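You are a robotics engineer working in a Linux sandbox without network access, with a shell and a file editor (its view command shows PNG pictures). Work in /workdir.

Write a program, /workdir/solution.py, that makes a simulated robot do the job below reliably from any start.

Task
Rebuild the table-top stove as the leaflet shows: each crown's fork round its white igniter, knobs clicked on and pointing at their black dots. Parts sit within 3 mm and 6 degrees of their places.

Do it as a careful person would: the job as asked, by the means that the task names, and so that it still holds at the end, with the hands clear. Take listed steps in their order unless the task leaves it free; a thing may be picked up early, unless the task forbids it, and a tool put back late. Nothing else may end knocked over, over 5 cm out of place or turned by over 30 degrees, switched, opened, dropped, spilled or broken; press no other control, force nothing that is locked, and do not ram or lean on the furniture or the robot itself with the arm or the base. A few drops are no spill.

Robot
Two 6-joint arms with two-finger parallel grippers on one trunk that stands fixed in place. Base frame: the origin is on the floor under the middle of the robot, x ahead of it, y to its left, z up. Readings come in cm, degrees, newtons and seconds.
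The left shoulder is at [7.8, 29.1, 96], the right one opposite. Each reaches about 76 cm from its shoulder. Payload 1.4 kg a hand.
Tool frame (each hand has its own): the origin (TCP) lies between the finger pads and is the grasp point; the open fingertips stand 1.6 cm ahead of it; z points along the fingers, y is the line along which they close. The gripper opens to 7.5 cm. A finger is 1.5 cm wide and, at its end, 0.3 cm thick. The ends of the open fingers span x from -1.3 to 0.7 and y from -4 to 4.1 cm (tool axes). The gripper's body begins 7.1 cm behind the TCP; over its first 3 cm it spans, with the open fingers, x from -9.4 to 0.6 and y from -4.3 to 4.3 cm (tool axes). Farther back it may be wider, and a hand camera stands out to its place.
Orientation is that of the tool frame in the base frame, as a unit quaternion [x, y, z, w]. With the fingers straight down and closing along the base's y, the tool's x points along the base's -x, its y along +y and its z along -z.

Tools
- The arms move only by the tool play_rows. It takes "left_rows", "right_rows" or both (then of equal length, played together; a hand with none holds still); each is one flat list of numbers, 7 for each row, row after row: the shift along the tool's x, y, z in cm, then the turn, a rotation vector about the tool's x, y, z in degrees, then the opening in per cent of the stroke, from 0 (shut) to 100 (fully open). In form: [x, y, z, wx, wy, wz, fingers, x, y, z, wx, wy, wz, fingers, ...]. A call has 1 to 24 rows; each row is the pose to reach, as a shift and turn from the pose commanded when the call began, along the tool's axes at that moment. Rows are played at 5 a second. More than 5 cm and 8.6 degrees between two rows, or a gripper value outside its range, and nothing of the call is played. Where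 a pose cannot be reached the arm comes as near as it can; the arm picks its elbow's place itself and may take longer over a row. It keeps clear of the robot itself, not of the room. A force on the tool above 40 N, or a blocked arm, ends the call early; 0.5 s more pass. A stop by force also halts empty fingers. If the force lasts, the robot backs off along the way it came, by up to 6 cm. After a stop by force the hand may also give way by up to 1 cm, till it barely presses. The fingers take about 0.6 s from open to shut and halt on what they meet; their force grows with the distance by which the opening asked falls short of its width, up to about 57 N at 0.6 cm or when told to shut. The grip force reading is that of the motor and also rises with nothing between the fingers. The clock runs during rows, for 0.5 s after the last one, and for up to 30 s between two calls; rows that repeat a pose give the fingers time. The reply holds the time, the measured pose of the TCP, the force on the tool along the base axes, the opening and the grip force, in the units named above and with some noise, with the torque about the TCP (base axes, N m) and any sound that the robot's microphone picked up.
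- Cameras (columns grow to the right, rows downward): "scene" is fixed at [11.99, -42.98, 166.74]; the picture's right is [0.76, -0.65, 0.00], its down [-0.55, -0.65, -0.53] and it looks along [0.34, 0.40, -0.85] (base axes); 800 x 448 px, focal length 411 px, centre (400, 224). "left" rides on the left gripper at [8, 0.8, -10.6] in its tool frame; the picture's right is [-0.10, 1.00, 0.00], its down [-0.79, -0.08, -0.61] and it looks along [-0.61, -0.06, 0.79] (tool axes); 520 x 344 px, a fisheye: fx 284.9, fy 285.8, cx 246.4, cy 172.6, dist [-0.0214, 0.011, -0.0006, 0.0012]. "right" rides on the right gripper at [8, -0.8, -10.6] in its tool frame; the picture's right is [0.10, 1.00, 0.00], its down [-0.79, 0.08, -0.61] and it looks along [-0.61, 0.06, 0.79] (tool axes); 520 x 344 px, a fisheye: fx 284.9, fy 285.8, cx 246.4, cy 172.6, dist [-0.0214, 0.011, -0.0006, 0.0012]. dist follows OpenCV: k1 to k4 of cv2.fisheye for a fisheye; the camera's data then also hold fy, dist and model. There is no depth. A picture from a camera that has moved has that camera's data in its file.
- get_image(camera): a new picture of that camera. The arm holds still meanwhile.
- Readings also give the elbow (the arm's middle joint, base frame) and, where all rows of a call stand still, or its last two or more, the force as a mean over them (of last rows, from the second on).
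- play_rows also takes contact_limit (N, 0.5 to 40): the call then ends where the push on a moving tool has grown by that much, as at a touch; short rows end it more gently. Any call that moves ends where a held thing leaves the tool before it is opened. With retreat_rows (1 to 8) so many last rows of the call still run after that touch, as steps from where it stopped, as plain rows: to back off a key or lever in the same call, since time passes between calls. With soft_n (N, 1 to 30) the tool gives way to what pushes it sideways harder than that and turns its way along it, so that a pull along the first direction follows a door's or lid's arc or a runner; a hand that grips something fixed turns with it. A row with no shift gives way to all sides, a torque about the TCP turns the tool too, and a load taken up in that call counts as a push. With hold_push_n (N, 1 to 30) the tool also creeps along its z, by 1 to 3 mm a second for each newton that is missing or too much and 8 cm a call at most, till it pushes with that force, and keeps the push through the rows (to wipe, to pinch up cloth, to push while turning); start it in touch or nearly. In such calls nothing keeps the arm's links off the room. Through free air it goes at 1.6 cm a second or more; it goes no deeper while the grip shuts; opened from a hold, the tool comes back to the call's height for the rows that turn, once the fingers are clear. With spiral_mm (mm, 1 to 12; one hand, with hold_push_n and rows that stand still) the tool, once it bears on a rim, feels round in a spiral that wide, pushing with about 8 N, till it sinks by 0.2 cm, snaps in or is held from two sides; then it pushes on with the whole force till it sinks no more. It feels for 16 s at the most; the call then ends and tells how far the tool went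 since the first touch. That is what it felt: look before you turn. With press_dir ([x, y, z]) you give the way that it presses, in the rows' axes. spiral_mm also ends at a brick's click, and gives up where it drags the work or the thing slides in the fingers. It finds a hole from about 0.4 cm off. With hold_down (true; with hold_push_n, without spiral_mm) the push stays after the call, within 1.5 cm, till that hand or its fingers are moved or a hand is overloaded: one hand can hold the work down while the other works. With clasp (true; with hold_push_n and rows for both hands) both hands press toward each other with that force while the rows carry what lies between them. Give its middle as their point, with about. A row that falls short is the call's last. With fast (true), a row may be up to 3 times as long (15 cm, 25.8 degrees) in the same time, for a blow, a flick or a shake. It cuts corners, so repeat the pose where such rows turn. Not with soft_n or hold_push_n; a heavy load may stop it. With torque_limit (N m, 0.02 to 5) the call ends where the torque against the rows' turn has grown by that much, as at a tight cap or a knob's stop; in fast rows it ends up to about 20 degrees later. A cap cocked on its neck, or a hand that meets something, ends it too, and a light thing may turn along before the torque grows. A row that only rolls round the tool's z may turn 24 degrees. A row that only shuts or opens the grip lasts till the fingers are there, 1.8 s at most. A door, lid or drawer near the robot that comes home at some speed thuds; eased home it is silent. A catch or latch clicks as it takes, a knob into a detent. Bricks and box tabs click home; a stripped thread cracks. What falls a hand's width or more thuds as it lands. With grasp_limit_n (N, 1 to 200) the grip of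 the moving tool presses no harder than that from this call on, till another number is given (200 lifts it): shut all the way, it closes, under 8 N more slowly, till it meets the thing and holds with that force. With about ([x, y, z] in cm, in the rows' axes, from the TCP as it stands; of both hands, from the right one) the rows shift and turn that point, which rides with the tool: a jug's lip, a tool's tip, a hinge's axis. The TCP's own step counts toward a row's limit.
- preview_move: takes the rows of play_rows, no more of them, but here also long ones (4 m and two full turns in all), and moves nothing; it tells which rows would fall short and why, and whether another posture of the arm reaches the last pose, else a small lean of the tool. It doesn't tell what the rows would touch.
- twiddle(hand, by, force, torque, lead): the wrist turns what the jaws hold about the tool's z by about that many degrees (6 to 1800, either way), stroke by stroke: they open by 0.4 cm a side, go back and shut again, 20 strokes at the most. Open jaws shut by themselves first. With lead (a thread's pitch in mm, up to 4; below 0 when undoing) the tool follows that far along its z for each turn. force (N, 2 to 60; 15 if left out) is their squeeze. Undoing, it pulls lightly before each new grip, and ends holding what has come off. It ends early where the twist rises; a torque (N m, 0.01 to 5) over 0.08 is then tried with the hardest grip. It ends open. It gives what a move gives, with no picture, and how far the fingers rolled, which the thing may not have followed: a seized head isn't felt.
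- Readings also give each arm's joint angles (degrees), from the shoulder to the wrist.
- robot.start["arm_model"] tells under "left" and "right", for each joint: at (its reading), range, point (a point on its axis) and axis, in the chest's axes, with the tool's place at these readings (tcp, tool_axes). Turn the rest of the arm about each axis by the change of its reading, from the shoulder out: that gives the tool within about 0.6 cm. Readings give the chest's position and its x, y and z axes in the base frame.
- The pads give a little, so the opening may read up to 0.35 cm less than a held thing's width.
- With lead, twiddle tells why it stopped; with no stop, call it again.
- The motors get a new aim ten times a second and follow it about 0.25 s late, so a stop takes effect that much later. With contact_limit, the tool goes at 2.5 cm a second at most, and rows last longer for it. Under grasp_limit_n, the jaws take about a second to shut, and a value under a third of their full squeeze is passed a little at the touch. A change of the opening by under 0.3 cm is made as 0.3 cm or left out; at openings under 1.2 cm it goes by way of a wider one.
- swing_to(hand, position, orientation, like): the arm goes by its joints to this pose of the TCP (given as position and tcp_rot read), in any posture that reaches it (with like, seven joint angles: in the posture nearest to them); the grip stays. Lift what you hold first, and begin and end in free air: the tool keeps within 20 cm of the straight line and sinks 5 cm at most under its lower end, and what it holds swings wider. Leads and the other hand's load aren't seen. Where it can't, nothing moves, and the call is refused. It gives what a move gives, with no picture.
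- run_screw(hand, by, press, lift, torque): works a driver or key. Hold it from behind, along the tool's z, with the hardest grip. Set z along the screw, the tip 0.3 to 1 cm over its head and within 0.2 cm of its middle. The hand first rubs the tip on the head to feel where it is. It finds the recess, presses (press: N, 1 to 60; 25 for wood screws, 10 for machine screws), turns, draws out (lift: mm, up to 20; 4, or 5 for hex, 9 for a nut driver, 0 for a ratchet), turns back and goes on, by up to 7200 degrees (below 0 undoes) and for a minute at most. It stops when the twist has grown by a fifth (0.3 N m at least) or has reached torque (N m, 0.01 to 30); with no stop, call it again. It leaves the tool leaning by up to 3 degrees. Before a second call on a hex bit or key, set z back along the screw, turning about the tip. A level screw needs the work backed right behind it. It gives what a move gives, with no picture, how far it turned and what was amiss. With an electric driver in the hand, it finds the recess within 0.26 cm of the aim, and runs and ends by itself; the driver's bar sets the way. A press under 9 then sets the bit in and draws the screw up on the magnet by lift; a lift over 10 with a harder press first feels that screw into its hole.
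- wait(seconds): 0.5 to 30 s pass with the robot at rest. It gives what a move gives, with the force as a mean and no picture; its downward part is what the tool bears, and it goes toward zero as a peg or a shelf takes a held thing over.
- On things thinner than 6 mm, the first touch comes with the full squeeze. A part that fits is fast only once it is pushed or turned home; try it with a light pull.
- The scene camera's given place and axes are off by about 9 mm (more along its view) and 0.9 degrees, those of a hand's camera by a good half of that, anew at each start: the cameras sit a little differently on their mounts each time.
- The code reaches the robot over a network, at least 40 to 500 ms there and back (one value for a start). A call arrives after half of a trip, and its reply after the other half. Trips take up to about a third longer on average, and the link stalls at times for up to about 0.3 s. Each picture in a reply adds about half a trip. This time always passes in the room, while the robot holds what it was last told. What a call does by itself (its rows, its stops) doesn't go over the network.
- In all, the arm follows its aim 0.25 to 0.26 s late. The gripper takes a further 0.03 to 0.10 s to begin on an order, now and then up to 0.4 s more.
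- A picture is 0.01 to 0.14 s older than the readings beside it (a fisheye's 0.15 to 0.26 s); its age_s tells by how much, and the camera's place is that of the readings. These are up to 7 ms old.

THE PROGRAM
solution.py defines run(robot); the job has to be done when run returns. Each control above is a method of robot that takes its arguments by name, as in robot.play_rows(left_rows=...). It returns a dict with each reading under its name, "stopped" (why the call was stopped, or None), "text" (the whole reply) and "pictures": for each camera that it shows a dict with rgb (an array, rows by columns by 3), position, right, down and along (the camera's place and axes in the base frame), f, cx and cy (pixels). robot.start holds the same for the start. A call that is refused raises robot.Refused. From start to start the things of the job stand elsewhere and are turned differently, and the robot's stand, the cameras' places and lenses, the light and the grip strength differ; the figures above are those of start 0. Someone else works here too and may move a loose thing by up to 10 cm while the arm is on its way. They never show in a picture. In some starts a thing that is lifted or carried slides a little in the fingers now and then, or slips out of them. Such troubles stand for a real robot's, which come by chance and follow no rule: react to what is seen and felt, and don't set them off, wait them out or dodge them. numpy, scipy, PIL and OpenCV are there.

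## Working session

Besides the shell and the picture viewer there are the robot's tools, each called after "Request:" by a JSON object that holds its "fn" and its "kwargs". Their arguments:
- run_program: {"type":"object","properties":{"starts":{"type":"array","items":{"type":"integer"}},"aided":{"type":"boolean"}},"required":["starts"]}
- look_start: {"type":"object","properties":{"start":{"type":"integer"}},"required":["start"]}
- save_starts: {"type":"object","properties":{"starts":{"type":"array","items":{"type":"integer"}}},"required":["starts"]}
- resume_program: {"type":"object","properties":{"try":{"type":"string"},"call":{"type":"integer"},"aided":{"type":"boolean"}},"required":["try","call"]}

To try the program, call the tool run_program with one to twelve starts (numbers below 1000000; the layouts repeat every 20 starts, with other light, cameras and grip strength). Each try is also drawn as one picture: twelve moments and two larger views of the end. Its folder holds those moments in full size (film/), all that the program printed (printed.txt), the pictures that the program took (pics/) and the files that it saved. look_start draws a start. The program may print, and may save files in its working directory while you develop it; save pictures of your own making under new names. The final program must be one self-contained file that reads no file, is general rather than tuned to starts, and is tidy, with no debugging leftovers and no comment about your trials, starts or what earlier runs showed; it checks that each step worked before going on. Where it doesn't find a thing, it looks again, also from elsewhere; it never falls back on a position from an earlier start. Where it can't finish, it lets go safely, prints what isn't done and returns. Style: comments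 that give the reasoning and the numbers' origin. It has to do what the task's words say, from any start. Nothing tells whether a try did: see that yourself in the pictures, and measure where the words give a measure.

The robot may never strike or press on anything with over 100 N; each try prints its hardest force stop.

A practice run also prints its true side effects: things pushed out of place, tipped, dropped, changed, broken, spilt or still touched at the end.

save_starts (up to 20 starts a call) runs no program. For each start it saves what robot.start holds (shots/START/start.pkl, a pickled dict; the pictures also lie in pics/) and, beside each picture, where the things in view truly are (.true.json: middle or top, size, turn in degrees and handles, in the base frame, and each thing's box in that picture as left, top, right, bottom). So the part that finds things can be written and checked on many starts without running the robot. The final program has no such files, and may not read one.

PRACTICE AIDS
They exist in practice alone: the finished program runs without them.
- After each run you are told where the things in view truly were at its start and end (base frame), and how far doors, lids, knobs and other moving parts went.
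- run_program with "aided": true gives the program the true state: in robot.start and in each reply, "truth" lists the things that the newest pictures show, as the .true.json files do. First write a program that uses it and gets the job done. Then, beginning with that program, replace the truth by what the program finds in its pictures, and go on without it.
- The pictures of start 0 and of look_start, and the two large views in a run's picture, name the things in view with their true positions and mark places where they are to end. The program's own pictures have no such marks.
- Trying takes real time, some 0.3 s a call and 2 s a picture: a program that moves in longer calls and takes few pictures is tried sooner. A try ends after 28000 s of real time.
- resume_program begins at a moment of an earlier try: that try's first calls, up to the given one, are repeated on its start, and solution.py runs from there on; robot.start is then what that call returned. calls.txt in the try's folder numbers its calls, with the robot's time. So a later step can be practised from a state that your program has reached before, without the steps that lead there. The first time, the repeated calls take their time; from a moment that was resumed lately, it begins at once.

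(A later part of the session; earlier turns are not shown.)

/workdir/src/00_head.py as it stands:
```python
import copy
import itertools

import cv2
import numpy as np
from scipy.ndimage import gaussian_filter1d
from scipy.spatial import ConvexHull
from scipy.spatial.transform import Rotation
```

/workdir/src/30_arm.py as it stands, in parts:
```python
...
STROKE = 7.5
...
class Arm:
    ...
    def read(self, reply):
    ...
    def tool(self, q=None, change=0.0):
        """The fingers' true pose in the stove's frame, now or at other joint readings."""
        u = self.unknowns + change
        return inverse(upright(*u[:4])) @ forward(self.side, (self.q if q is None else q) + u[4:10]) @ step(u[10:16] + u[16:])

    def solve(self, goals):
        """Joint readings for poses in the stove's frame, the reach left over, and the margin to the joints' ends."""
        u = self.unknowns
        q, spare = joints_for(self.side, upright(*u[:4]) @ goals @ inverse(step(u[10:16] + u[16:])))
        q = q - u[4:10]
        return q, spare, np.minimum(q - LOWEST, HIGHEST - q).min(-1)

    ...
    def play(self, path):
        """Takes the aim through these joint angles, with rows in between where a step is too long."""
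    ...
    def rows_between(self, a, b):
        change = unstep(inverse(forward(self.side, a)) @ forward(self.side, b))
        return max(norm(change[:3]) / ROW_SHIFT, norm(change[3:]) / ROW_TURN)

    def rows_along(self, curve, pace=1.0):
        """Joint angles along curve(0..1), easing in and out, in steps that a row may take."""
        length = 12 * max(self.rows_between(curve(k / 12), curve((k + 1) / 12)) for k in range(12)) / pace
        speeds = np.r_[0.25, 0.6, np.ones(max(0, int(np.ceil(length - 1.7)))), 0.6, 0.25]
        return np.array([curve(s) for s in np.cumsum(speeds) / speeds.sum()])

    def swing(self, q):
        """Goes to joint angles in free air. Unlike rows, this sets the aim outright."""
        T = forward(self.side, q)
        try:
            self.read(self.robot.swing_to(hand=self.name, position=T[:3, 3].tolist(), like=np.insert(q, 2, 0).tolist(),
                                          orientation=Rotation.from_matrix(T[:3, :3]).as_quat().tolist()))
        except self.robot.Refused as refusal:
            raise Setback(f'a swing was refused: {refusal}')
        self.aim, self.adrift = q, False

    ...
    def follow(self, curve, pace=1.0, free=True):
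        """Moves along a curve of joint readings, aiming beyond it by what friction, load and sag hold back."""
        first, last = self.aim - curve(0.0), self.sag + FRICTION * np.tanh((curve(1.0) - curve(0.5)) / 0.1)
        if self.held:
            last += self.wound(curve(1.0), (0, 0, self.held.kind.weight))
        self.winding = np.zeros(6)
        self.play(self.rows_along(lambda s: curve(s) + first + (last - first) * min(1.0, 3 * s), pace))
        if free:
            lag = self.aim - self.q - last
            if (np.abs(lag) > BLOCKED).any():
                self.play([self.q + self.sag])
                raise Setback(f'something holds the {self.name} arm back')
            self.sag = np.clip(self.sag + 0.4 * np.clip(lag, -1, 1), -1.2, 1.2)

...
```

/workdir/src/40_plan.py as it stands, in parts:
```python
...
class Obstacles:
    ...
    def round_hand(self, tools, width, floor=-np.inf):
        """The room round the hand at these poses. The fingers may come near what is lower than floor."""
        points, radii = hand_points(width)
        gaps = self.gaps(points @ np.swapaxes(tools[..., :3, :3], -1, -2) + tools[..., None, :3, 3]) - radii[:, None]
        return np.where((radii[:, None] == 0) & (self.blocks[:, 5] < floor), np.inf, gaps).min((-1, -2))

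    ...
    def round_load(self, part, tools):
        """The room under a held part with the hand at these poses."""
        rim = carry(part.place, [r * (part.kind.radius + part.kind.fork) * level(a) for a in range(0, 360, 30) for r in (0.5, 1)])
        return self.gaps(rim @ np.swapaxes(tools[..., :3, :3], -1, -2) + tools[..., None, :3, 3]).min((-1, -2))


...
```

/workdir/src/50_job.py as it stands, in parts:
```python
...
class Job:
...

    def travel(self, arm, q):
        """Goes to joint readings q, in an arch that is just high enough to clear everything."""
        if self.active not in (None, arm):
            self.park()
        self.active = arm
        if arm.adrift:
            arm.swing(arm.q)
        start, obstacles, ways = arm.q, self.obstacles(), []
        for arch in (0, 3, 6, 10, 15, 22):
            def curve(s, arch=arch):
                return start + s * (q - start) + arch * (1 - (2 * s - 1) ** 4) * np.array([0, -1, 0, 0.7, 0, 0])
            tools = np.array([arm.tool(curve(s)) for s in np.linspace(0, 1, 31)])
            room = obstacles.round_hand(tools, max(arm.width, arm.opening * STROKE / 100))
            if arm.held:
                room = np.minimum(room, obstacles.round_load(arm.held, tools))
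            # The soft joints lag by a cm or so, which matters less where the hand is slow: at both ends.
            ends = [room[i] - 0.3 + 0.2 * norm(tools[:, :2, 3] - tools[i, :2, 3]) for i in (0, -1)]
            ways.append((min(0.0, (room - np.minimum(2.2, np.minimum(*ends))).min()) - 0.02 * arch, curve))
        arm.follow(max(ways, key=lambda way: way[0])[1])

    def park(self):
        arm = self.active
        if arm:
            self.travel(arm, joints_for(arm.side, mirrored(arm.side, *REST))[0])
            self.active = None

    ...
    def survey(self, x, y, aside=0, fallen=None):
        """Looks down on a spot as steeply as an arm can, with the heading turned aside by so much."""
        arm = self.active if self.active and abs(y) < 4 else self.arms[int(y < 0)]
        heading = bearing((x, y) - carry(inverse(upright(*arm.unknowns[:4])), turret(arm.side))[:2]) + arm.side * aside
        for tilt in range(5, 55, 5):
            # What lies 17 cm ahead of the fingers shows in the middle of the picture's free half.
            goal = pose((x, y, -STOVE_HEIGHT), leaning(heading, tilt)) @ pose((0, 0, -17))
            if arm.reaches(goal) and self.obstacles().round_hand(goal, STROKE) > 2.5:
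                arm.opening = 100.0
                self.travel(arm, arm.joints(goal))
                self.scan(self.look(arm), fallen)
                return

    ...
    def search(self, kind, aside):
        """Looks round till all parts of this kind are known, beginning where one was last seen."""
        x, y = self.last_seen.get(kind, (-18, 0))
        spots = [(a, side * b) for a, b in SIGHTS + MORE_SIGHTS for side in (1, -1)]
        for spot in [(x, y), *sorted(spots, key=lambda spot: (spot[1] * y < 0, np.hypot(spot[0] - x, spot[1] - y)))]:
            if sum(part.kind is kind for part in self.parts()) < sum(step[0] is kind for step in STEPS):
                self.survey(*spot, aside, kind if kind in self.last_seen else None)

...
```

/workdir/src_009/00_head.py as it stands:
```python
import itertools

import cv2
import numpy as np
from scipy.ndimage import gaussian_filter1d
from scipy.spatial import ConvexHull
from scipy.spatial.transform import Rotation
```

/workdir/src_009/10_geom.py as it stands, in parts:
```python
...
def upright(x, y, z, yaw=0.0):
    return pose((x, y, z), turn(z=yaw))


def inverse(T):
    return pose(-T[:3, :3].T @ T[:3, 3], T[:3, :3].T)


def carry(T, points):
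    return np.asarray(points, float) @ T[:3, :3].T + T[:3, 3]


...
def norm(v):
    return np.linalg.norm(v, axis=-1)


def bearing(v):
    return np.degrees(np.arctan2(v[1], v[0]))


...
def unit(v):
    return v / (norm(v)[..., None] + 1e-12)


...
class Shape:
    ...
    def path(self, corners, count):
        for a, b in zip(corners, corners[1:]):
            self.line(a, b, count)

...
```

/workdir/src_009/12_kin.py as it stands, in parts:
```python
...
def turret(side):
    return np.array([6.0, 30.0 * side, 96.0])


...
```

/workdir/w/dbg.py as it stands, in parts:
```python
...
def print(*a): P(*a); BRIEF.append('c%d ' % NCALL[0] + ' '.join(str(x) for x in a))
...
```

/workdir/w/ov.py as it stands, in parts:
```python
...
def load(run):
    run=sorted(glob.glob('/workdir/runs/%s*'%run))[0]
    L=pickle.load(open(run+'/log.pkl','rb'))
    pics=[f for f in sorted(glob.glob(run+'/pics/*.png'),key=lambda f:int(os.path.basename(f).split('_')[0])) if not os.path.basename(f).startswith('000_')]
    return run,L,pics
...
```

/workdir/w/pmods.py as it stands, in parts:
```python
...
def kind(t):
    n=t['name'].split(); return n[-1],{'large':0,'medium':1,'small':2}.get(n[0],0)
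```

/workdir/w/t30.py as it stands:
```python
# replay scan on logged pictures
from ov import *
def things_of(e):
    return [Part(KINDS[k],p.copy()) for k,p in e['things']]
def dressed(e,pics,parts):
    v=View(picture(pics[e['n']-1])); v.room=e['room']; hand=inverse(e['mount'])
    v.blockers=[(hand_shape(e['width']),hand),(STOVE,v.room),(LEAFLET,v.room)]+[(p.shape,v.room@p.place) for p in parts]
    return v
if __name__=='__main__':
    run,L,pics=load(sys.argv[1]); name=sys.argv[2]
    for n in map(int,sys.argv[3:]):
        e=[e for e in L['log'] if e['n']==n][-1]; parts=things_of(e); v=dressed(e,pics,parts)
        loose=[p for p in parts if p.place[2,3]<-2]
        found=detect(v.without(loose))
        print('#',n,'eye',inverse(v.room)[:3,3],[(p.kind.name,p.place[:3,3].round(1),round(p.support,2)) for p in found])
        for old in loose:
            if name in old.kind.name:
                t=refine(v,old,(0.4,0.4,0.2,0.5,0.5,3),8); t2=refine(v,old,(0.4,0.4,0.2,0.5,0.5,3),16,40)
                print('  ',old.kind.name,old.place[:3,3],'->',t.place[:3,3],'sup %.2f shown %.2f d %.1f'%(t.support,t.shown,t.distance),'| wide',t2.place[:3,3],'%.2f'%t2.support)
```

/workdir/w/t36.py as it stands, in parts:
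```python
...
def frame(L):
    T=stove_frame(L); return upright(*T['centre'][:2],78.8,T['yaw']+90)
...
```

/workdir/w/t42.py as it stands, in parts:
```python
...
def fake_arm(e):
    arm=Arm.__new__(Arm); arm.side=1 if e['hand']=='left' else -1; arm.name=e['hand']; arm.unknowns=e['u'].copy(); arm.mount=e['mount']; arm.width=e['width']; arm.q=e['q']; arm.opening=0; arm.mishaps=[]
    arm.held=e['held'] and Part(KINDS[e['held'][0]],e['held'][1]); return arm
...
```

```bash
cd /workdir && python - <<'EOF'
import re
p='src/50_job.py'; s=open(p).read()
a=s.index("    def travel(self, arm, q):"); b=s.index("    def park(self):")
s=s[:a]+'''    def way(self, arm, q):
        """Joint readings on an arch to q that rises and draws in just far enough to clear everything."""
        s, obstacles, ways = np.linspace(0, 1, 41), self.obstacles(), []
        direct = np.array([arm.tool(arm.q + share * (q - arm.q)) for share in s * s * (3 - 2 * s)])
        inward = unit((arm.turret() - direct[:, :3, 3]) * (1, 1, 0))
        for lift, tuck in itertools.product((0, 1.5, 3, 5, 8, 12), (0, 1.5, 3, 6, 10, 15)):
            tools = direct.copy()
            tools[:, :3, 3] += (1 - (2 * s[:, None] - 1) ** 4) * (tuck * inward + (0, 0, lift))
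            joints, spare, margin = arm.solve(tools)
            if lift + tuck and min(spare[1:-1].min(), margin[1:-1].min()) < 0.1:
                continue
            room = obstacles.round_hand(tools, max(arm.width, arm.opening * STROKE / 100))
            if arm.held:
                room = np.minimum(room, obstacles.round_load(arm.held, tools))
            # The soft joints lag by a cm or so, which matters less where the hand is slow: at both ends.
            ends = [room[i] - 0.2 + 0.5 * norm(tools[:, :2, 3] - tools[i, :2, 3]) for i in (0, -1)]
            lack = np.maximum(0, np.minimum(2.8, np.minimum(*ends)) - room)
            ways.append(((lack ** 2).sum() + 0.02 * (lift + tuck), joints))
        return CubicSpline(s, min(ways, key=lambda way: way[0])[1])

    def travel(self, arm, q):
        if self.active not in (None, arm):
            self.park()
        self.active = arm
        if arm.adrift:
            arm.swing(arm.q)
        arm.follow(self.way(arm, q))

'''+s[b:]
s=s.replace("heading = bearing((x, y) - carry(inverse(upright(*arm.unknowns[:4])), turret(arm.side))[:2]) + arm.side * aside","heading = bearing((x, y) - arm.turret()[:2]) + arm.side * aside")
open(p,'w').write(s)
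p='src/30_arm.py'; s=open(p).read()
s=s.replace('''    def solve(self, goals):''','''    def turret(self):
        """The place of its first joint in the stove's frame."""
        return carry(inverse(upright(*self.unknowns[:4])), turret(self.side))

    def solve(self, goals):''')
open(p,'w').write(s)
p='src/00_head.py'; s=open(p).read()
s=s.replace("from scipy.ndimage","from scipy.interpolate import CubicSpline\nfrom scipy.ndimage")
open(p,'w').write(s)
EOF
cat w/core.py | head -20
cat > w/t43.py <<'EOF'
from t42 import *
import time
for r,n,c0 in (('016_start13',93,403),('016_start17',92,409),('016_start15',94,423)):
    run,L,pics=load(r); e=[e for e in L['log'] if e['n']==n][-1]; arm=fake_arm(e); arm.held.place=e['taken']
    arm.q=[c for c in L['calls'] if c['call']==c0][0]['q']; q=[c for c in L['calls'] if c['call']==c0+1][0]['q']
    job=Job.__new__(Job); job.loose=things_of(e); job.seated={}
    t=time.time(); c=job.way(arm,q); t=time.time()-t; ob=job.obstacles()
    tools=np.array([arm.tool(c(s)) for s in np.linspace(0,1,21)])
    print(r,'t %.2f'%t,'rows',len(arm.rows_along(c)),np.abs(c(0)-arm.q).max(),np.abs(c(1)-q).max())
    P=(tools@arm.held.place)[:,:3,3]
    print(' x',P[:,0].round(1));print(' y',P[:,1].round(1));print(' z',P[:,2].round(1));print(' load',ob.round_load(arm.held,tools).round(1));print(' hand',ob.round_hand(tools,0.67).round(1))
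EOF
cd w && python t43.py
```

```text
import glob,os,sys,pickle
for f in sorted(glob.glob('/workdir/src/[0-9]*.py')): exec(compile(open(f).read(),f,'exec'))
np.set_printoptions(precision=2,suppress=True,linewidth=220)
from mont import mont
def draw(view,items,scale=3,crop=None):
    im=cv2.resize(view.image.astype(np.uint8)[:,:,::-1],None,fx=scale,fy=scale,interpolation=cv2.INTER_CUBIC)
    cols=[(0,255,0),(255,0,255),(255,255,0),(0,255,255)]
    for i,(shape,T) in enumerate(items):
        P,uv,n=view.visible_edges(shape,T)
        for u in uv: cv2.circle(im,tuple(np.round(((u+0.5)*scale-0.5)*8).astype(int)),6 if scale>=2 else 3,cols[i%4],-1,cv2.LINE_AA,3)
    if crop is not None:
        x0,y0,x1,y1=[int(c*scale) for c in crop]; im=im[max(y0,0):y1,max(x0,0):x1]
    return im
016_start13 t 0.17 rows 37 2.984279490192421e-13 1.4210854715202004e-14
 x [21.  15.8 12.   9.3  7.4  6.   4.9  4.   3.   2.   0.9 -0.3 -1.7 -2.9 -4.1 -4.9 -5.2 -4.9 -3.6 -1.1  3. ]
 y [-37.9 -37.5 -36.7 -35.5 -34.1 -32.3 -30.4 -28.3 -26.  -23.8 -21.5 -19.3 -17.3 -15.4 -13.6 -11.8 -10.1  -8.2  -6.   -3.4  -0.3]
 z [-0.7  3.5  6.5  8.7 10.3 11.3 12.  12.6 13.  13.3 13.6 13.9 14.2 14.4 14.4 14.2 13.6 12.4 10.5  7.6  3.5]
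 load [ 4.   7.9  7.6  7.1  6.6  6.3  5.4  4.9  4.9  5.1  6.2  7.4  8.7  9.9 10.2 10.   9.4  8.2  6.3  3.4  0.9]
 hand [ 6.8 11.  12.6 13.8 14.6 15.2 15.  14.7 14.1 13.5 13.3 13.3 13.5 13.7 13.8 13.8 13.3 12.1 10.1  7.2  4.6]
016_start17 t 0.17 rows 37 7.815970093361102e-14 2.1316282072803006e-14
 x [21.5 16.3 12.4  9.7  7.7  6.3  5.1  4.1  3.1  2.   0.8 -0.5 -1.9 -3.3 -4.5 -5.3 -5.7 -5.3 -4.  -1.4  2.7]
 y [-34.  -33.9 -33.3 -32.3 -31.  -29.4 -27.7 -25.7 -23.7 -21.6 -19.6 -17.6 -15.7 -14.  -12.4 -10.9  -9.3  -7.6  -5.6  -3.2  -0.2]
 z [-0.9  3.2  6.3  8.4 10.  11.  11.7 12.2 12.6 13.  13.3 13.6 13.9 14.1 14.2 14.  13.4 12.2 10.3  7.4  3.3]
 load [3.7 4.3 4.1 4.  4.  3.7 3.9 3.6 4.4 4.9 6.1 7.5 8.9 9.7 9.8 9.6 9.1 7.9 6.  3.2 0.7]
 hand [ 3.1  4.4  6.7  8.7 10.4 11.8 12.6 12.3 12.1 12.1 12.3 12.6 13.  13.4 13.7 13.7 13.3 12.1 10.1  7.2  4.5]
016_start15 t 0.17 rows 37 1.7763568394002505e-14 2.842170943040401e-14
 x [18.7 13.5  9.7  7.   5.   3.6  2.5  1.6  0.8 -0.2 -1.2 -2.3 -3.4 -4.5 -5.4 -6.  -6.2 -5.6 -4.1 -1.4  2.8]
 y [32.1 32.  31.5 30.6 29.5 28.  26.4 24.7 22.8 20.9 19.  17.2 15.4 13.8 12.3 10.8  9.2  7.5  5.5  3.2  0.3]
 z [-0.7  3.5  6.5  8.7 10.2 11.3 12.  12.5 12.9 13.2 13.5 13.8 14.1 14.3 14.3 14.1 13.4 12.2 10.3  7.4  3.3]
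 load [ 2.5  2.9  3.2  4.4  4.7  5.2  5.6  5.6  6.3  7.3  8.2  9.3  9.8 10.  10.   9.8  9.2  8.   6.1  3.2  0.8]
 hand [ 5.4  8.4 11.2 13.3 13.8 13.7 13.5 13.2 12.9 12.8 12.8 13.1 13.3 13.7 13.9 13.9 13.3 12.1 10.1  7.1  4.4]
```

```bash
cd /workdir && python - <<'EOF'
p='src/50_job.py'; s=open(p).read()
s=s.replace('''        for lift, tuck in itertools.product((0, 1.5, 3, 5, 8, 12), (0, 1.5, 3, 6, 10, 15)):
            tools = direct.copy()
            tools[:, :3, 3] += (1 - (2 * s[:, None] - 1) ** 4) * (tuck * inward + (0, 0, lift))
''','''        arch = 1 - (2 * s[:, None] - 1) ** 2
        for lift, tuck in itertools.product((0, 1.5, 3, 4.5, 6, 9, 13), (0, 2, 5, 9, 14)):
            tools = direct.copy()
            # It rises first, drawing in by the little that a stretched arm needs for that.
            tools[:, :3, 3] += lift * (1 - (1 - arch) ** 5) * (0.2 * inward + (0, 0, 1)) + tuck * arch * inward
''')
s=s.replace("ways.append(((lack ** 2).sum() + 0.02 * (lift + tuck), joints))","ways.append(((lack ** 2).sum() + 0.1 * lift + 0.02 * tuck, joints))")
open(p,'w').write(s)
EOF
cd w && python t43.py
```

```text
016_start13 t 0.15 rows 28 2.984279490192421e-13 2.842170943040401e-14
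 x [21.  17.5 14.7 12.4 10.3  8.3  6.5  4.9  3.4  2.   0.7 -0.4 -1.3 -2.1 -2.6 -2.8 -2.7 -2.3 -1.3  0.3  3. ]
 y [-37.9 -37.5 -36.7 -35.4 -33.9 -32.1 -30.2 -28.1 -26.  -23.8 -21.6 -19.4 -17.2 -15.  -12.8 -10.7  -8.6  -6.5  -4.5  -2.5  -0.3]
 z [-0.7  3.3  4.8  5.4  5.8  6.1  6.3  6.7  7.   7.3  7.6  7.9  8.2  8.5  8.7  9.   9.1  9.1  8.8  7.4  3.5]
 load [4.  7.9 7.1 6.4 5.2 4.5 4.2 3.1 2.8 3.1 3.4 3.7 4.  4.3 4.5 4.7 4.9 4.9 4.5 3.2 0.9]
 hand [ 6.8 10.5 11.  11.6 12.2 12.9 12.3 10.9  9.7  8.8  8.2  7.9  7.9  7.9  8.   8.1  8.3  8.3  8.   7.   4.6]
016_start17 t 0.15 rows 36 7.815970093361102e-14 2.1316282072803006e-14
 x [21.5 17.6 14.7 12.2 10.   8.   6.2  4.4  2.8  1.4  0.  -1.2 -2.2 -3.  -3.5 -3.8 -3.7 -3.2 -2.1 -0.3  2.7]
 y [-34.  -33.8 -33.2 -32.1 -30.8 -29.2 -27.5 -25.7 -23.7 -21.8 -19.8 -17.8 -15.8 -13.9 -12.  -10.   -8.2  -6.3  -4.4  -2.5  -0.2]
 z [-0.9  4.9  7.2  8.1  8.5  8.8  9.   9.3  9.6 10.  10.3 10.6 10.9 11.2 11.5 11.7 11.9 11.8 11.2  9.1  3.3]
 load [3.7 4.3 3.8 2.9 2.7 2.3 3.  3.3 4.7 5.6 5.9 6.2 6.5 6.8 7.1 7.4 7.6 7.6 7.  5.  0.7]
 hand [ 3.1  3.8  5.   6.5  8.1  9.8 10.3  9.8  9.6  9.6  9.7 10.  10.3 10.5 10.8 11.  11.2 11.1 10.5  8.5  4.5]
016_start15 t 0.16 rows 47 1.7763568394002505e-14 2.842170943040401e-14
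 x [18.7 14.3 11.2  8.7  6.5  4.6  2.8  1.2 -0.3 -1.6 -2.7 -3.6 -4.4 -4.9 -5.2 -5.2 -4.8 -4.1 -2.8 -0.7  2.8]
 y [32.1 32.  31.4 30.5 29.3 27.9 26.4 24.7 23.  21.3 19.5 17.6 15.8 14.  12.2 10.3  8.5  6.6  4.8  2.8  0.3]
 z [-0.7  7.8 11.1 12.2 12.7 13.  13.3 13.6 13.9 14.2 14.5 14.8 15.1 15.4 15.6 15.8 15.9 15.8 14.8 11.8  3.3]
 load [ 2.5  2.6  2.6  3.1  3.5  4.2  5.3  6.1  7.3  8.7  9.8 10.5 10.8 11.1 11.3 11.5 11.6 11.   9.7  7.6  0.8]
 hand [ 5.4  7.8 10.1 12.1 13.1 14.  14.4 14.2 14.2 14.2 14.4 14.5 14.7 14.8 15.  15.1 15.1 14.9 13.9 10.9  4.4]
```

```bash
cd /workdir && python - <<'EOF'
p='src/50_job.py'; s=open(p).read()
s=s.replace('''        arch = 1 - (2 * s[:, None] - 1) ** 2
''','''        steep, gentle = (1 - (2 * s[:, None] - 1) ** power for power in (10, 4))
''')
s=s.replace("lift * (1 - (1 - arch) ** 5) * (0.2 * inward + (0, 0, 1)) + tuck * arch * inward","lift * steep * (0.2 * inward + (0, 0, 1)) + tuck * gentle * inward")
s=s.replace("(0, 2, 5, 9, 14)):","(0, 2, 5, 9, 14, 20)):")
open(p,'w').write(s)
p='src/30_arm.py'; s=open(p).read()
a=s.index("    def rows_along(self"); b=s.index("    def swing(self")
s=s[:a]+'''    def rows_along(self, curve, pace):
        """Shares of the way along curve(0..1) for rows at an even speed, easing in and out."""
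        s = np.linspace(0, 1, 25)
        q = [curve(share) for share in s]
        length = np.cumsum([0] + [self.rows_between(a, b) + 1e-6 for a, b in zip(q, q[1:])]) / pace
        ease = [0.25, 0.6] if length[-1] < 5 else [0.15, 0.3, 0.5, 0.75]
        speeds = np.r_[ease, np.ones(max(0, int(np.ceil(length[-1] - 1.7 - 1.7 * (len(ease) > 2))))), ease[::-1]]
        return np.interp(np.cumsum(speeds) / speeds.sum() * length[-1], length, s)

'''+s[b:]
s=s.replace("speeds = np.r_[ease, np.ones(max(0, int(np.ceil(length[-1] - 1.7 - 1.7 * (len(ease) > 2))))), ease[::-1]]","speeds = np.r_[ease, np.ones(max(0, int(np.ceil(length[-1] - 2 * sum(ease))))), ease[::-1]]")
s=s.replace("self.play(self.rows_along(lambda s: curve(s) + first + (last - first) * min(1.0, 3 * s), pace))","self.play([curve(s) + first + (last - first) * min(1.0, 3 * s) for s in self.rows_along(curve, pace)])")
open(p,'w').write(s)
p='src/50_job.py'; s=open(p).read()
s=s.replace("        arm.follow(self.way(arm, q))\n","        arm.follow(self.way(arm, q), 0.75 if arm.held else 1.0)\n")
open(p,'w').write(s)
EOF
cd w && sed -i 's/arm.rows_along(c)/arm.rows_along(c,0.75)/' t43.py && python t43.py
```

```text
016_start13 t 0.17 rows 28 2.984279490192421e-13 1.4210854715202004e-14
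 x [21.  15.  11.   8.3  6.4  5.1  4.1  3.2  2.3  1.3  0.1 -1.1 -2.4 -3.7 -4.8 -5.7 -6.  -5.7 -4.4 -1.8  3. ]
 y [-37.9 -37.5 -36.7 -35.6 -34.1 -32.4 -30.5 -28.4 -26.2 -24.  -21.7 -19.6 -17.6 -15.7 -13.9 -12.3 -10.6  -8.7  -6.6  -3.9  -0.3]
 z [-0.7  5.2  7.5  8.4  8.8  9.1  9.3  9.7 10.  10.3 10.6 10.9 11.2 11.5 11.7 11.9 12.1 12.  11.4  9.3  3.5]
 load [4.  7.9 7.9 7.5 7.2 6.9 6.  5.7 5.6 5.9 6.4 6.7 7.  7.3 7.5 7.7 7.9 7.8 7.2 5.1 0.9]
 hand [ 6.8 11.6 13.3 14.6 15.4 15.5 14.3 13.1 12.1 11.3 10.9 10.8 11.  11.3 11.7 12.1 12.3 12.1 11.2  8.9  4.6]
016_start17 t 0.17 rows 27 7.815970093361102e-14 2.842170943040401e-14
 x [21.5 15.4 11.4  8.7  6.8  5.4  4.3  3.3  2.3  1.2  0.  -1.3 -2.7 -4.  -5.2 -6.1 -6.5 -6.2 -4.9 -2.1  2.7]
 y [-34.  -33.9 -33.3 -32.3 -31.1 -29.5 -27.8 -25.9 -23.8 -21.8 -19.8 -17.9 -16.  -14.3 -12.8 -11.3  -9.7  -8.1  -6.1  -3.6  -0.2]
 z [-0.9  4.9  7.2  8.1  8.5  8.8  9.   9.3  9.6 10.  10.3 10.6 10.9 11.2 11.5 11.7 11.9 11.8 11.2  9.1  3.3]
 load [3.7 4.3 4.3 4.6 4.6 4.5 4.6 4.4 5.2 5.6 5.9 6.2 6.5 6.8 7.1 7.4 7.6 7.5 7.  5.  0.7]
 hand [ 3.1  4.9  7.6  9.7 11.2 11.5 10.8 10.2  9.8  9.6  9.7 10.  10.5 11.1 11.6 12.1 12.4 12.2 11.2  8.8  4.5]
016_start15 t 0.18 rows 27 1.7763568394002505e-14 4.263256414560601e-14
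 x [18.7 12.7  8.7  6.   4.1  2.7  1.7  0.8 -0.  -0.9 -1.9 -3.  -4.1 -5.2 -6.2 -6.8 -7.  -6.5 -5.  -2.1  2.8]
 y [32.1 32.1 31.6 30.7 29.5 28.1 26.5 24.8 23.  21.1 19.2 17.4 15.7 14.1 12.6 11.1  9.6  8.   6.1  3.6  0.3]
 z [-0.7  5.2  7.5  8.3  8.7  9.   9.3  9.6  9.9 10.2 10.5 10.8 11.1 11.4 11.6 11.8 11.9 11.9 11.3  9.2  3.3]
 load [2.5 3.1 3.9 5.  5.4 5.2 5.1 5.3 5.6 5.9 6.2 6.5 6.8 7.1 7.3 7.5 7.7 7.6 7.  5.  0.8]
 hand [ 5.4  9.  12.1 13.5 13.1 12.5 11.9 11.2 10.8 10.5 10.5 10.7 11.  11.4 11.9 12.3 12.5 12.2 11.2  8.7  4.4]
```

```bash
cd /workdir && sed -i 's/room\[i\] - 0.2 + 0.5 \* norm/room[i] - 0.2 + 0.4 * norm/' src/50_job.py && cat > w/t44.py <<'EOF'
from t42 import *
import time
for r in sys.argv[1:]:
    run,L,pics=load(r); C=L['calls']; log=L['log']; out=[]
    for a,e in zip(log,log[1:]):
        if e['held'] and not a['held'] and e['hand']==a['hand']:
            cs=[c for c in C if a['call']<c['call']<=e['call']]
            big=max(range(len(cs)),key=lambda i:norm(cs[i]['q']-cs[i-1]['q']) if i else 0)
            st=[c for c in cs if c['ctx'][:1]==['take']]
            if not st: continue
            arm=fake_arm(e); arm.held.place=e.get('taken',arm.held.place); arm.q=st[-1]['q']; q=e['q']
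            job=Job.__new__(Job); job.loose=things_of(e); job.seated={}
            c=job.way(arm,q); ob=job.obstacles(); tools=np.array([arm.tool(c(s)) for s in np.linspace(0,1,41)])
            P=(tools@arm.held.place)[:,:3,3]; room=np.minimum(ob.round_load(arm.held,tools),ob.round_hand(tools,arm.width))
            far=np.minimum(norm(P[:,:2]-P[0,:2]),norm(P[:,:2]-P[-1,:2]))>3
            print('%-13s from %s to %s top %.1f rows %d room ends %.1f %.1f mid %.1f all %.1f'%(arm.held.kind.name,P[0].round(),P[-1].round(),P[:,2].max(),len(arm.rows_along(c,0.75)),room[0],room[-1],room[far].min() if far.any() else 9,room.min()))
EOF
cd w && python t44.py 016_start13 016_start15 016_start8
```

```text
large crown   from [-19.   8.  -0.] to [ 3. 14.  4.] top 6.8 rows 40 room ends 3.6 2.9 mid 2.7 all 2.7
medium crown  from [-17.  -0.  -0.] to [  3. -14.   5.] top 7.2 rows 19 room ends 2.3 4.2 mid 2.9 all 2.3
small crown   from [-19.  -8.  -0.] to [ 3. -0.  5.] top 4.9 rows 24 room ends 3.3 3.7 mid 2.9 all 2.9
large disc    from [  3. -31.  -1.] to [-17.  -8.   0.] top 3.2 rows 19 room ends 4.1 3.1 mid 2.8 all 2.8
large disc    from [-17.  -8.  -0.] to [ 3. 14.  6.] top 5.9 rows 22 room ends 3.0 3.7 mid 3.6 all 3.0
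medium disc   from [-21. -29.   0.] to [  3. -14.   6.] top 5.6 rows 16 room ends 4.8 3.4 mid 2.7 all 2.7
small disc    from [-16. -36.   0.] to [ 3. -0.  5.] top 5.5 rows 24 room ends 4.9 3.3 mid 2.6 all 2.6
pan support   from [-12.  33.  -0.] to [ 3. 14.  4.] top 6.5 rows 18 room ends 4.5 0.9 mid 2.8 all 0.9
pan support   from [10. 35. -0.] to [  3. -14.   4.] top 12.4 rows 30 room ends 4.2 1.2 mid 5.0 all 1.2
pan support   from [ 21. -38.  -1.] to [ 3. -0.  3.] top 9.1 rows 27 room ends 4.0 0.9 mid 1.7 all 0.9
knob          from [-17.  20.  -0.] to [-8. 14.  4.] top 4.2 rows 12 room ends 4.3 2.8 mid 3.0 all 2.8
knob          from [ -9. -30.  -1.] to [ -8. -14.   4.] top 5.4 rows 12 room ends 4.2 2.8 mid 2.9 all 2.8
knob          from [-20. -15.   0.] to [-8.  0.  4.] top 4.2 rows 14 room ends 4.8 2.7 mid 3.1 all 2.7
large crown   from [-16.  11.  -0.] to [-20.  12.  -0.] top -0.3 rows 13 room ends 1.4 4.4 mid 9.0 all 1.4
large crown   from [-19.  12.  -0.] to [ 3. 14.  4.] top 7.0 rows 18 room ends 4.4 3.8 mid 2.8 all 2.8
medium crown  from [-20.   2.  -0.] to [-18.   0.  -0.] top -0.2 rows 22 room ends 4.5 3.1 mid 9.0 all 3.1
medium crown  from [-17.  -0.  -0.] to [  3. -14.   4.] top 5.6 rows 23 room ends 2.6 3.8 mid 2.9 all 2.6
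small crown   from [-15.  -8.  -0.] to [ 3. -0.  4.] top 5.5 rows 15 room ends 0.7 3.7 mid 2.8 all 0.7
large disc    from [ -8. -27.  -1.] to [-17.  -4.  -0.] top 4.2 rows 22 room ends 2.4 3.3 mid 3.0 all 2.4
large disc    from [-17.  -4.  -0.] to [ 3. 14.  6.] top 6.7 rows 17 room ends 3.0 3.4 mid 2.7 all 2.7
medium disc   from [-18. -29.   0.] to [  3. -14.   6.] top 5.7 rows 17 room ends 4.3 3.5 mid 2.7 all 2.7
small disc    from [-10. -37.   0.] to [ 3. -0.  6.] top 8.3 rows 22 room ends 4.8 3.5 mid 3.3 all 3.3
pan support   from [-13.  37.  -0.] to [ 3. 14.  4.] top 6.8 rows 18 room ends 4.5 1.1 mid 3.1 all 1.1
pan support   from [  5. -34.  -0.] to [  3. -14.   4.] top 7.8 rows 15 room ends 4.4 0.8 mid 3.6 all 0.8
pan support   from [19. 32. -1.] to [3. 0. 3.] top 11.9 rows 27 room ends 2.5 0.8 mid 2.6 all 0.8
knob          from [-18.  24.  -0.] to [-7. 14.  4.] top 4.2 rows 18 room ends 4.6 2.5 mid 3.0 all 2.5
knob          from [-18. -15.  -0.] to [ -8. -14.   4.] top 4.2 rows 12 room ends 4.0 2.8 mid 3.0 all 2.8
knob          from [-16. -22.  -0.] to [-8. -0.  4.] top 3.9 rows 17 room ends 3.8 2.6 mid 2.8 all 2.5
large crown   from [-18.  12.  -0.] to [-19.  12.  -0.] top -0.2 rows 17 room ends 3.4 3.6 mid 9.0 all 3.4
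large crown   from [-18.  12.  -1.] to [ 2. 14.  4.] top 5.2 rows 26 room ends 3.2 3.4 mid 3.3 all 3.2
medium crown  from [-19.  -0.  -0.] to [-17.   4.  -0.] top -0.1 rows 25 room ends 3.2 2.7 mid 4.5 all 2.7
medium crown  from [-17.   4.  -0.] to [  3. -14.   5.] top 5.7 rows 23 room ends 2.4 3.9 mid 2.9 all 2.4
small crown   from [-18.  -8.  -0.] to [ 3. -0.  5.] top 5.8 rows 16 room ends 3.2 4.0 mid 2.8 all 2.8
large disc    from [-11. -27.  -0.] to [-17.  -4.  -0.] top 1.3 rows 19 room ends 2.9 2.7 mid 3.3 all 2.7
large disc    from [-17.  -4.  -0.] to [ 3. 14.  6.] top 6.9 rows 17 room ends 3.3 3.5 mid 3.0 all 3.0
medium disc   from [-11. -39.  -1.] to [  3. -14.   5.] top 5.8 rows 17 room ends 2.9 2.4 mid 2.9 all 2.4
small disc    from [ -6. -36.   0.] to [ 3. -0.  6.] top 8.5 rows 21 room ends 4.7 3.7 mid 3.1 all 3.1
pan support   from [ 3. 33. -0.] to [ 3. 14.  4.] top 7.9 rows 16 room ends 4.5 0.9 mid 3.2 all 0.9
pan support   from [  6. -32.  -0.] to [  3. -14.   4.] top 8.0 rows 21 room ends 4.3 1.0 mid 2.7 all 1.0
pan support   from [-15.  35.  -0.] to [3. 0. 4.] top 9.2 rows 29 room ends 4.4 1.1 mid 2.9 all 1.1
knob          from [-19.  22.  -0.] to [-7. 14.  4.] top 4.2 rows 21 room ends 4.4 2.6 mid 3.0 all 2.6
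knob          from [-19. -26.  -0.] to [ -7. -14.   4.] top 4.1 rows 14 room ends 4.6 2.6 mid 2.9 all 2.6
knob          from [-20. -15.  -0.] to [-8. -0.  4.] top 4.2 rows 14 room ends 4.6 2.8 mid 3.0 all 2.8
```

```bash
cd /workdir/w && grep -n -A60 "c26[0-9]" ../runs/016_start8/log.txt | sed -n 1,90p | cut -c1-190
```

```text
156:  #59 c263 fix 0.72/138 d0.07
157-  close [-21.16 -36.03  -4.45] -0.0 miss [-0.14  0.    0.03]
158:seat c265 
159-  STOP row 6 (right hand): held thing left tool; commanded pose is now measured one
160:clear_hand c266 
161-  Setback: the right arm was stopped: stopped in row 6 (right hand): the held thing left the tool; the commanded pose is now the measured one.
162:survey c268 [ -9. -31.   0.]
163-  #60 c272 fix 0.74/554 d0.17
164-  loose 8 k(-19,22) k(-20,-15) ps(6,-32) k(-20,-26) sd(-6,-36) ps(-15,35) ps(3,33) md(-12,-38)
165-TAKE medium disc right [-12.17 -38.43  -4.79] tilt 35 head -14 cost 3.3 final c272
166-  #61 c275 fix 0.80/146 d0.17
167-  loose 8 k(-19,22) k(-20,-15) ps(6,-32) k(-20,-26) sd(-6,-36) ps(-15,35) ps(3,33) md(-12,-39)
168-  close [-12.22 -38.56  -4.96] -0.0 miss [-0.12 -0.08 -4.72]
169-  #62 c278 fix 0.62/133 d0.10
170-  close [-12.2  -38.59  -4.96] 0.0 miss [-0.01  0.06 -0.4 ]
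171-  #63 c284 fix 0.61/131 d0.08
172-  close [-12.18 -38.54  -5.02] 0.0 miss [-0.01  0.06 -0.38]
173-  #64 c290 fix 0.59/131 d0.10
174-  close [-12.15 -38.57  -5.01] 0.0 miss [-0.03  0.05 -0.38]
175-  #65 c296 fix 0.60/131 d0.06
176-  close [-12.16 -38.58  -5.01] 0.0 miss [-0.    0.05 -0.38]
177-seat c298 
178-  #66 c301 fix 0.79/587 d0.36 load 0.61  [-0.   0.  -0.1  0.1  0.2  0. ] at [  3.02 -14.19   4.68] lean 0.5 yaw 44.8 w 4.82
179-  #67 c307 fix 0.75/574 d0.04 load 0.54  [ 0.   0.   0.  -0.2 -0.9  0.1] at [  3.02 -13.83   2.33] lean 1.1 yaw 45.3 w 4.82
180-  #68 c311 fix 0.76/575 d0.23 load 0.59  [ 0.   0.  -0.  -0.3 -0.8  0. ] at [  2.88 -13.78   2.63] lean 0.2 yaw 45.3 w 4.82
181-  #69 c317 fix 0.76/571 d0.03 load 0.54  [ 0.   0.   0.  -0.2 -1.   0.1] at [  2.93 -14.17   2.37] lean 0.5 yaw 44.7 w 4.82
182-  push_in c317 
183-    press 1 [  3.17 -13.94   1.64] [-2.7, -1.0, -0.8]
184-    #70 c321 fix 0.77/557 d0.14 load 0.51  [ 0.   0.   0.  -0.2 -0.8  0. ] at [  3.23 -13.98   1.73] lean 0.7 yaw 45.0 w 4.82
185-  let_go c321 
186-    press 1 [  3.35 -13.95   1.78] [1.7, -0.4, 1.1]
187-  #71 c326 fix 0.77/565 d0.14
188-  SITS medium disc 0.66 [0.2  0.14 0.34 0.  ]
189-TAKE small disc right [ -5.87 -35.85  -4.73] tilt 44 head -14 cost 5.5 final c326
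190-  #72 c329 fix 0.74/118 d0.17
191-  loose 7 k(-19,22) k(-20,-15) ps(6,-32) k(-20,-26) sd(-6,-36) ps(-15,35) ps(3,33)
192-  close [ -6.18 -35.84  -4.6 ] -0.0 miss [-0.16 -0.23 -4.41]
193-  #73 c332 fix NO 0.69/82 d0.41
194-  close [ -6.29 -35.84  -4.64] -0.0 miss [ 0.13 -0.08 -0.07]
195-seat c334 
196-  #74 c337 fix 0.77/347 d0.18 load 0.65  [-0.  -0.   0.   0.1  0.3 -0.2] at [ 3.18 -0.29  5.88] lean 0.8 yaw 45.2 w 3.96
197-  #75 c343 fix 0.74/442 d0.10 load 0.66  [-0.  -0.   0.   0.3  0.3 -0.1] at [ 2.97 -0.06  2.1 ] lean 0.2 yaw 45.0 w 3.96
198-  #76 c348 fix 0.77/434 d0.08 load 0.62  [ 0.  -0.   0.  -0.1 -0.4 -0.2] at [2.95 0.06 2.71] lean 0.9 yaw 45.1 w 3.96
199-  push_in c348 
200-    press 1 [ 3.07 -0.09  1.58] [2.8, 0.2, 0.8]
201-    #77 c352 fix 0.71/443 d0.10 load 0.74  [0.  0.  0.  0.1 0.3 0.2] at [3.07 0.01 1.64] lean 0.8 yaw 44.7 w 3.96
202-  let_go c352 
203-    press 1 [ 3.15 -0.13  1.63] [-3.0, -1.9, 0.2]
204-  #78 c357 fix 0.75/355 d0.12
205-  SITS small disc 0.78 [ 0.09 -0.06  0.25  0.  ]
206-TAKE pan support left [ 3.3  32.83 -4.71] tilt 35 head 0 cost 4.9 final c357
207-  #79 c361 fix 0.78/118 d0.22
208-  loose 6 k(-19,22) k(-20,-15) ps(6,-32) k(-20,-26) ps(-15,35) ps(3,33)
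209-  close [ 3.46 32.72 -4.78] 45.3 miss [-0.72 -0.18 -5.13]
210-  #80 c364 fix 0.75/111 d0.10
211-  close [ 3.44 32.72 -4.7 ] 45.5 miss [-0.31 -0.06 -0.37]
212-  #81 c370 fix NO 0.76/109 d0.13
213-  close [ 3.43 32.75 -4.72] 45.6 miss [0.08 0.02 0.11]
214-seat c372 
215-  #82 c375 fix 0.73/633 d0.17 load 0.70  [ 0.  -0.   0.1 -0.1  0.2  0.2] at [ 2.86 14.4   3.66] lean 0.2 yaw -0.2 w 0.68
216-  #83 c381 fix 0.70/520 d0.13 load 0.64  [ 0.  -0.   0.1 -0.2  0.   0.1] at [ 2.96 13.94  0.7 ] lean 0.3 yaw 0.1 w 0.68
217-  push_in c381 
218-    press 1 [ 3.04 14.07  0.01] [1.6, 0.5, 0.7]
219-    #84 c385 fix 0.70/506 d0.13 load 0.67  [ 0.1 -0.   0.1 -0.1 -0.2  0.2] at [ 3.01 13.91  0.02] lean 0.2 yaw -0.3 w 0.68
220-  let_go c385 
221-    press 2 [ 3.02 13.95  0.  ] [1.1, -0.7, 3.7]
222-  #85 c390 fix 0.65/668 d0.06
```

```bash
cd /workdir/w && python ov.py 016_start8 60 61 62 63 -raw
```

```text
(no output)
```

View /workdir/w/a.png

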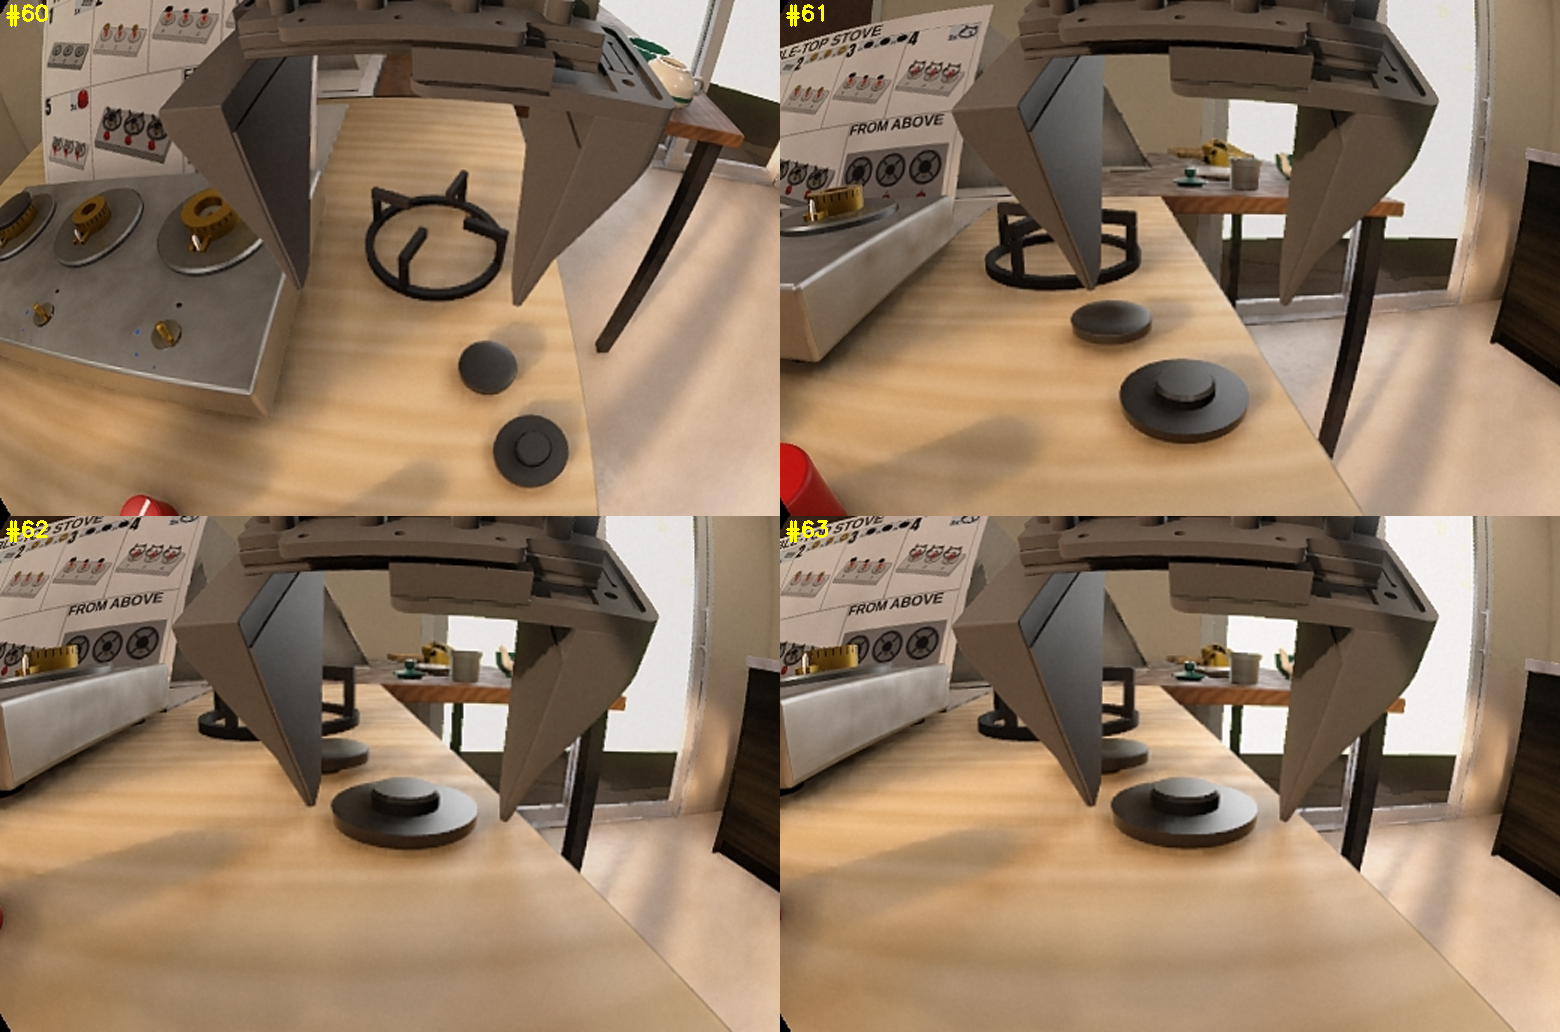

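```bash
cd /workdir/w && cat > t45.py <<'EOF'
from t42 import *
import re
for run in sorted(glob.glob('/workdir/runs/01[2-9]*')):
    try: L=pickle.load(open(run+'/log.pkl','rb')); lines=open(run+'/log.txt').read().split('\n')
    except Exception: continue
    last=None
    for i,l in enumerate(lines):
        if l.startswith('TAKE'): last=l
        if 'held thing left tool' in l or 'no longer in the grip' in l:
            c=int(re.search(r'clear_hand c(\d+)','\n'.join(lines[i-2:i+4])).group(1))
            call=[x for x in L['calls'] if x['call']<=c+1][-1]
            print(os.path.basename(run),'c%d'%c,last[5:60],'| tool at',call['tool'][:3,3].round(0),call['ctx'],l.strip()[:14])
EOF
python t45.py; python - <<'EOF'
import pickle
L=pickle.load(open('/workdir/runs/016_start8/log.pkl','rb'))
e=[e for e in L['log'] if e['n']==61][-1]
for t in e['truth']: print(t)
EOF
```

```text
016_start1 c140 small crown right [-17.98  -4.82  -4.7 ] tilt 40 head 6 | tool at [-18.  -5.   2.] ['clear_hand'] STOP row 7 (ri
016_start12 c221 large disc left [-17.06  -4.11  -4.75] tilt 40 head -60 | tool at [-12.  -2.   7.] ['clear_hand'] STOP row 4 (le
016_start13 c42 large crown left [-19.     8.41  -4.73] tilt 5 head -25 | tool at [-19.   8.   2.] ['clear_hand'] STOP row 7 (le
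016_start16 c219 medium disc right [ -8.91 -27.63  -4.72] tilt 19 head 1 | tool at [ -9. -28.   1.] ['clear_hand'] STOP row 6 (ri
016_start16 c249 medium disc right [-15.11 -29.93  -4.76] tilt 19 head - | tool at [ -1. -21.   6.] ['clear_hand'] STOP row 7 (ri
016_start4 c139 small crown right [-16.16  -9.58  -4.75] tilt 40 head - | tool at [-16.  -9.   2.] ['clear_hand'] STOP row 7 (ri
016_start8 c266 medium disc right [-21.16 -36.03  -4.71] tilt 35 head - | tool at [ -9. -31.   5.] ['clear_hand'] STOP row 6 (ri
{'name': 'table-top stove', 'centre': [60.0, -1.0, 77.4], 'size': [43.0, 22.0, 6.8], 'yaw': -90.0, 'tilt': 0, 'foot_top_z': [74.0, 80.8]}
{'name': 'large burner crown', 'centre': [62.4, 13.0, 80.2], 'size': [5.6, 6.8, 1.6], 'yaw': -90.0, 'tilt': 0, 'foot_top_z': [79.4, 81.0]}
{'name': 'large burner disc', 'centre': [63.1, 13.0, 81.0], 'size': [5.9, 5.9, 1.2], 'yaw': -114.0, 'tilt': 0, 'foot_top_z': [80.4, 81.6]}
{'name': 'pan support', 'centre': [63.3, 31.8, 76.1], 'size': [12.2, 12.2, 4.3], 'yaw': -135.0, 'tilt': 0, 'foot_top_z': [74.0, 78.3]}
{'name': 'small burner crown', 'centre': [62.4, -1.0, 80.2], 'size': [3.8, 5.0, 1.6], 'yaw': -89.0, 'tilt': 0, 'foot_top_z': [79.4, 81.0]}
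{'name': 'small burner disc', 'centre': [54.0, -36.7, 74.6], 'size': [4.1, 4.1, 1.2], 'yaw': 24.0, 'tilt': 0, 'foot_top_z': [74.0, 75.2]}
{'name': 'pan support', 'centre': [66.3, -33.0, 76.1], 'size': [12.2, 12.2, 4.3], 'yaw': -160.0, 'tilt': 0, 'foot_top_z': [74.0, 78.3]}
{'name': 'medium burner crown', 'centre': [62.5, -15.0, 80.2], 'size': [4.7, 5.9, 1.6], 'yaw': -90.0, 'tilt': 0, 'foot_top_z': [79.4, 81.0]}
{'name': 'medium burner disc', 'centre': [48.0, -39.4, 74.6], 'size': [5.0, 5.0, 1.2], 'yaw': -100.0, 'tilt': 180, 'foot_top_z': [74.0, 75.2]}
{'name': 'pan support', 'centre': [44.7, 33.8, 76.1], 'size': [12.2, 12.2, 4.3], 'yaw': 92.0, 'tilt': 0, 'foot_top_z': [74.0, 78.3]}
{'name': 'red stove knob', 'centre': [40.1, -15.6, 75.2], 'size': [3.6, 3.6, 2.4], 'yaw': -105.0, 'tilt': 0, 'foot_top_z': [74.0, 76.4]}
{'name': 'red stove knob', 'centre': [40.6, -26.5, 75.2], 'size': [3.6, 3.6, 2.4], 'yaw': -67.0, 'tilt': 0, 'foot_top_z': [74.0, 76.4]}
```

```bash
cd /workdir/runs && ls 013_start1 | head; for d in 009* 010* 012* 013* 014* 015*; do echo "== $d: $(grep -h -i -B30 -E 'left the tool|left tool|no longer in the grip' $d/printed.txt $d/log.txt 2>/dev/null | grep -E 'TAKE|left the tool|no longer' | grep -B1 -E 'left the tool|no longer' | grep TAKE | cut -c6-30 | tr '\n' ';') n=$(grep -c -i 'left the tool' $d/calls.txt)"; done; head -5 013_start1/calls.txt | cut -c1-300
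```

```text
calls.txt
film
film.png
log.pkl
log.txt
pics
printed.txt
solution.py
== 009_start0:  n=0
== 009_start11:  n=0
== 009_start2:  n=0
== 009_start7:  n=0
== 010_start3:  n=0
== 012_start3:  n=0
== 013_start1: medium disc right [-17.87; n=0
== 013_start10: large disc right [-11.65 ;small disc right [-17.97 ; n=0
== 013_start12: large crown left [-18.25 ; n=0
== 013_start13:  n=0
== 013_start14: large disc right [ -1.51 ;small disc right [-11.82 ;pan support left [-8.61 3; n=0
== 013_start15: medium crown right [-19.7;large disc left [-15.64  ; n=0
== 013_start3:  n=0
== 013_start4: small disc right [  0.19 ; n=0
== 013_start5:  n=0
== 013_start6: large crown left [-17.39 ;pan support right [  4.15;pan support right [  3.71; n=0
== 013_start8: small disc right [ -3.83 ;pan support right [  6.21; n=0
== 013_start9:  n=0
== 014_start1:  n=0
== 014_start12:  n=0
== 014_start13:  n=0
== 014_start14:  n=0
== 014_start15:  n=0
== 014_start16:  n=0
== 014_start17:  n=0
== 014_start18:  n=0
== 014_start19:  n=0
== 014_start4:  n=0
== 014_start6:  n=0
== 014_start9:  n=0
== 015_start9:  n=0
1 1.7 s swing_to
2 1.9 s get_image
3 7.1 s play_rows
4 7.3 s get_image
5 10.9 s play_rows
```

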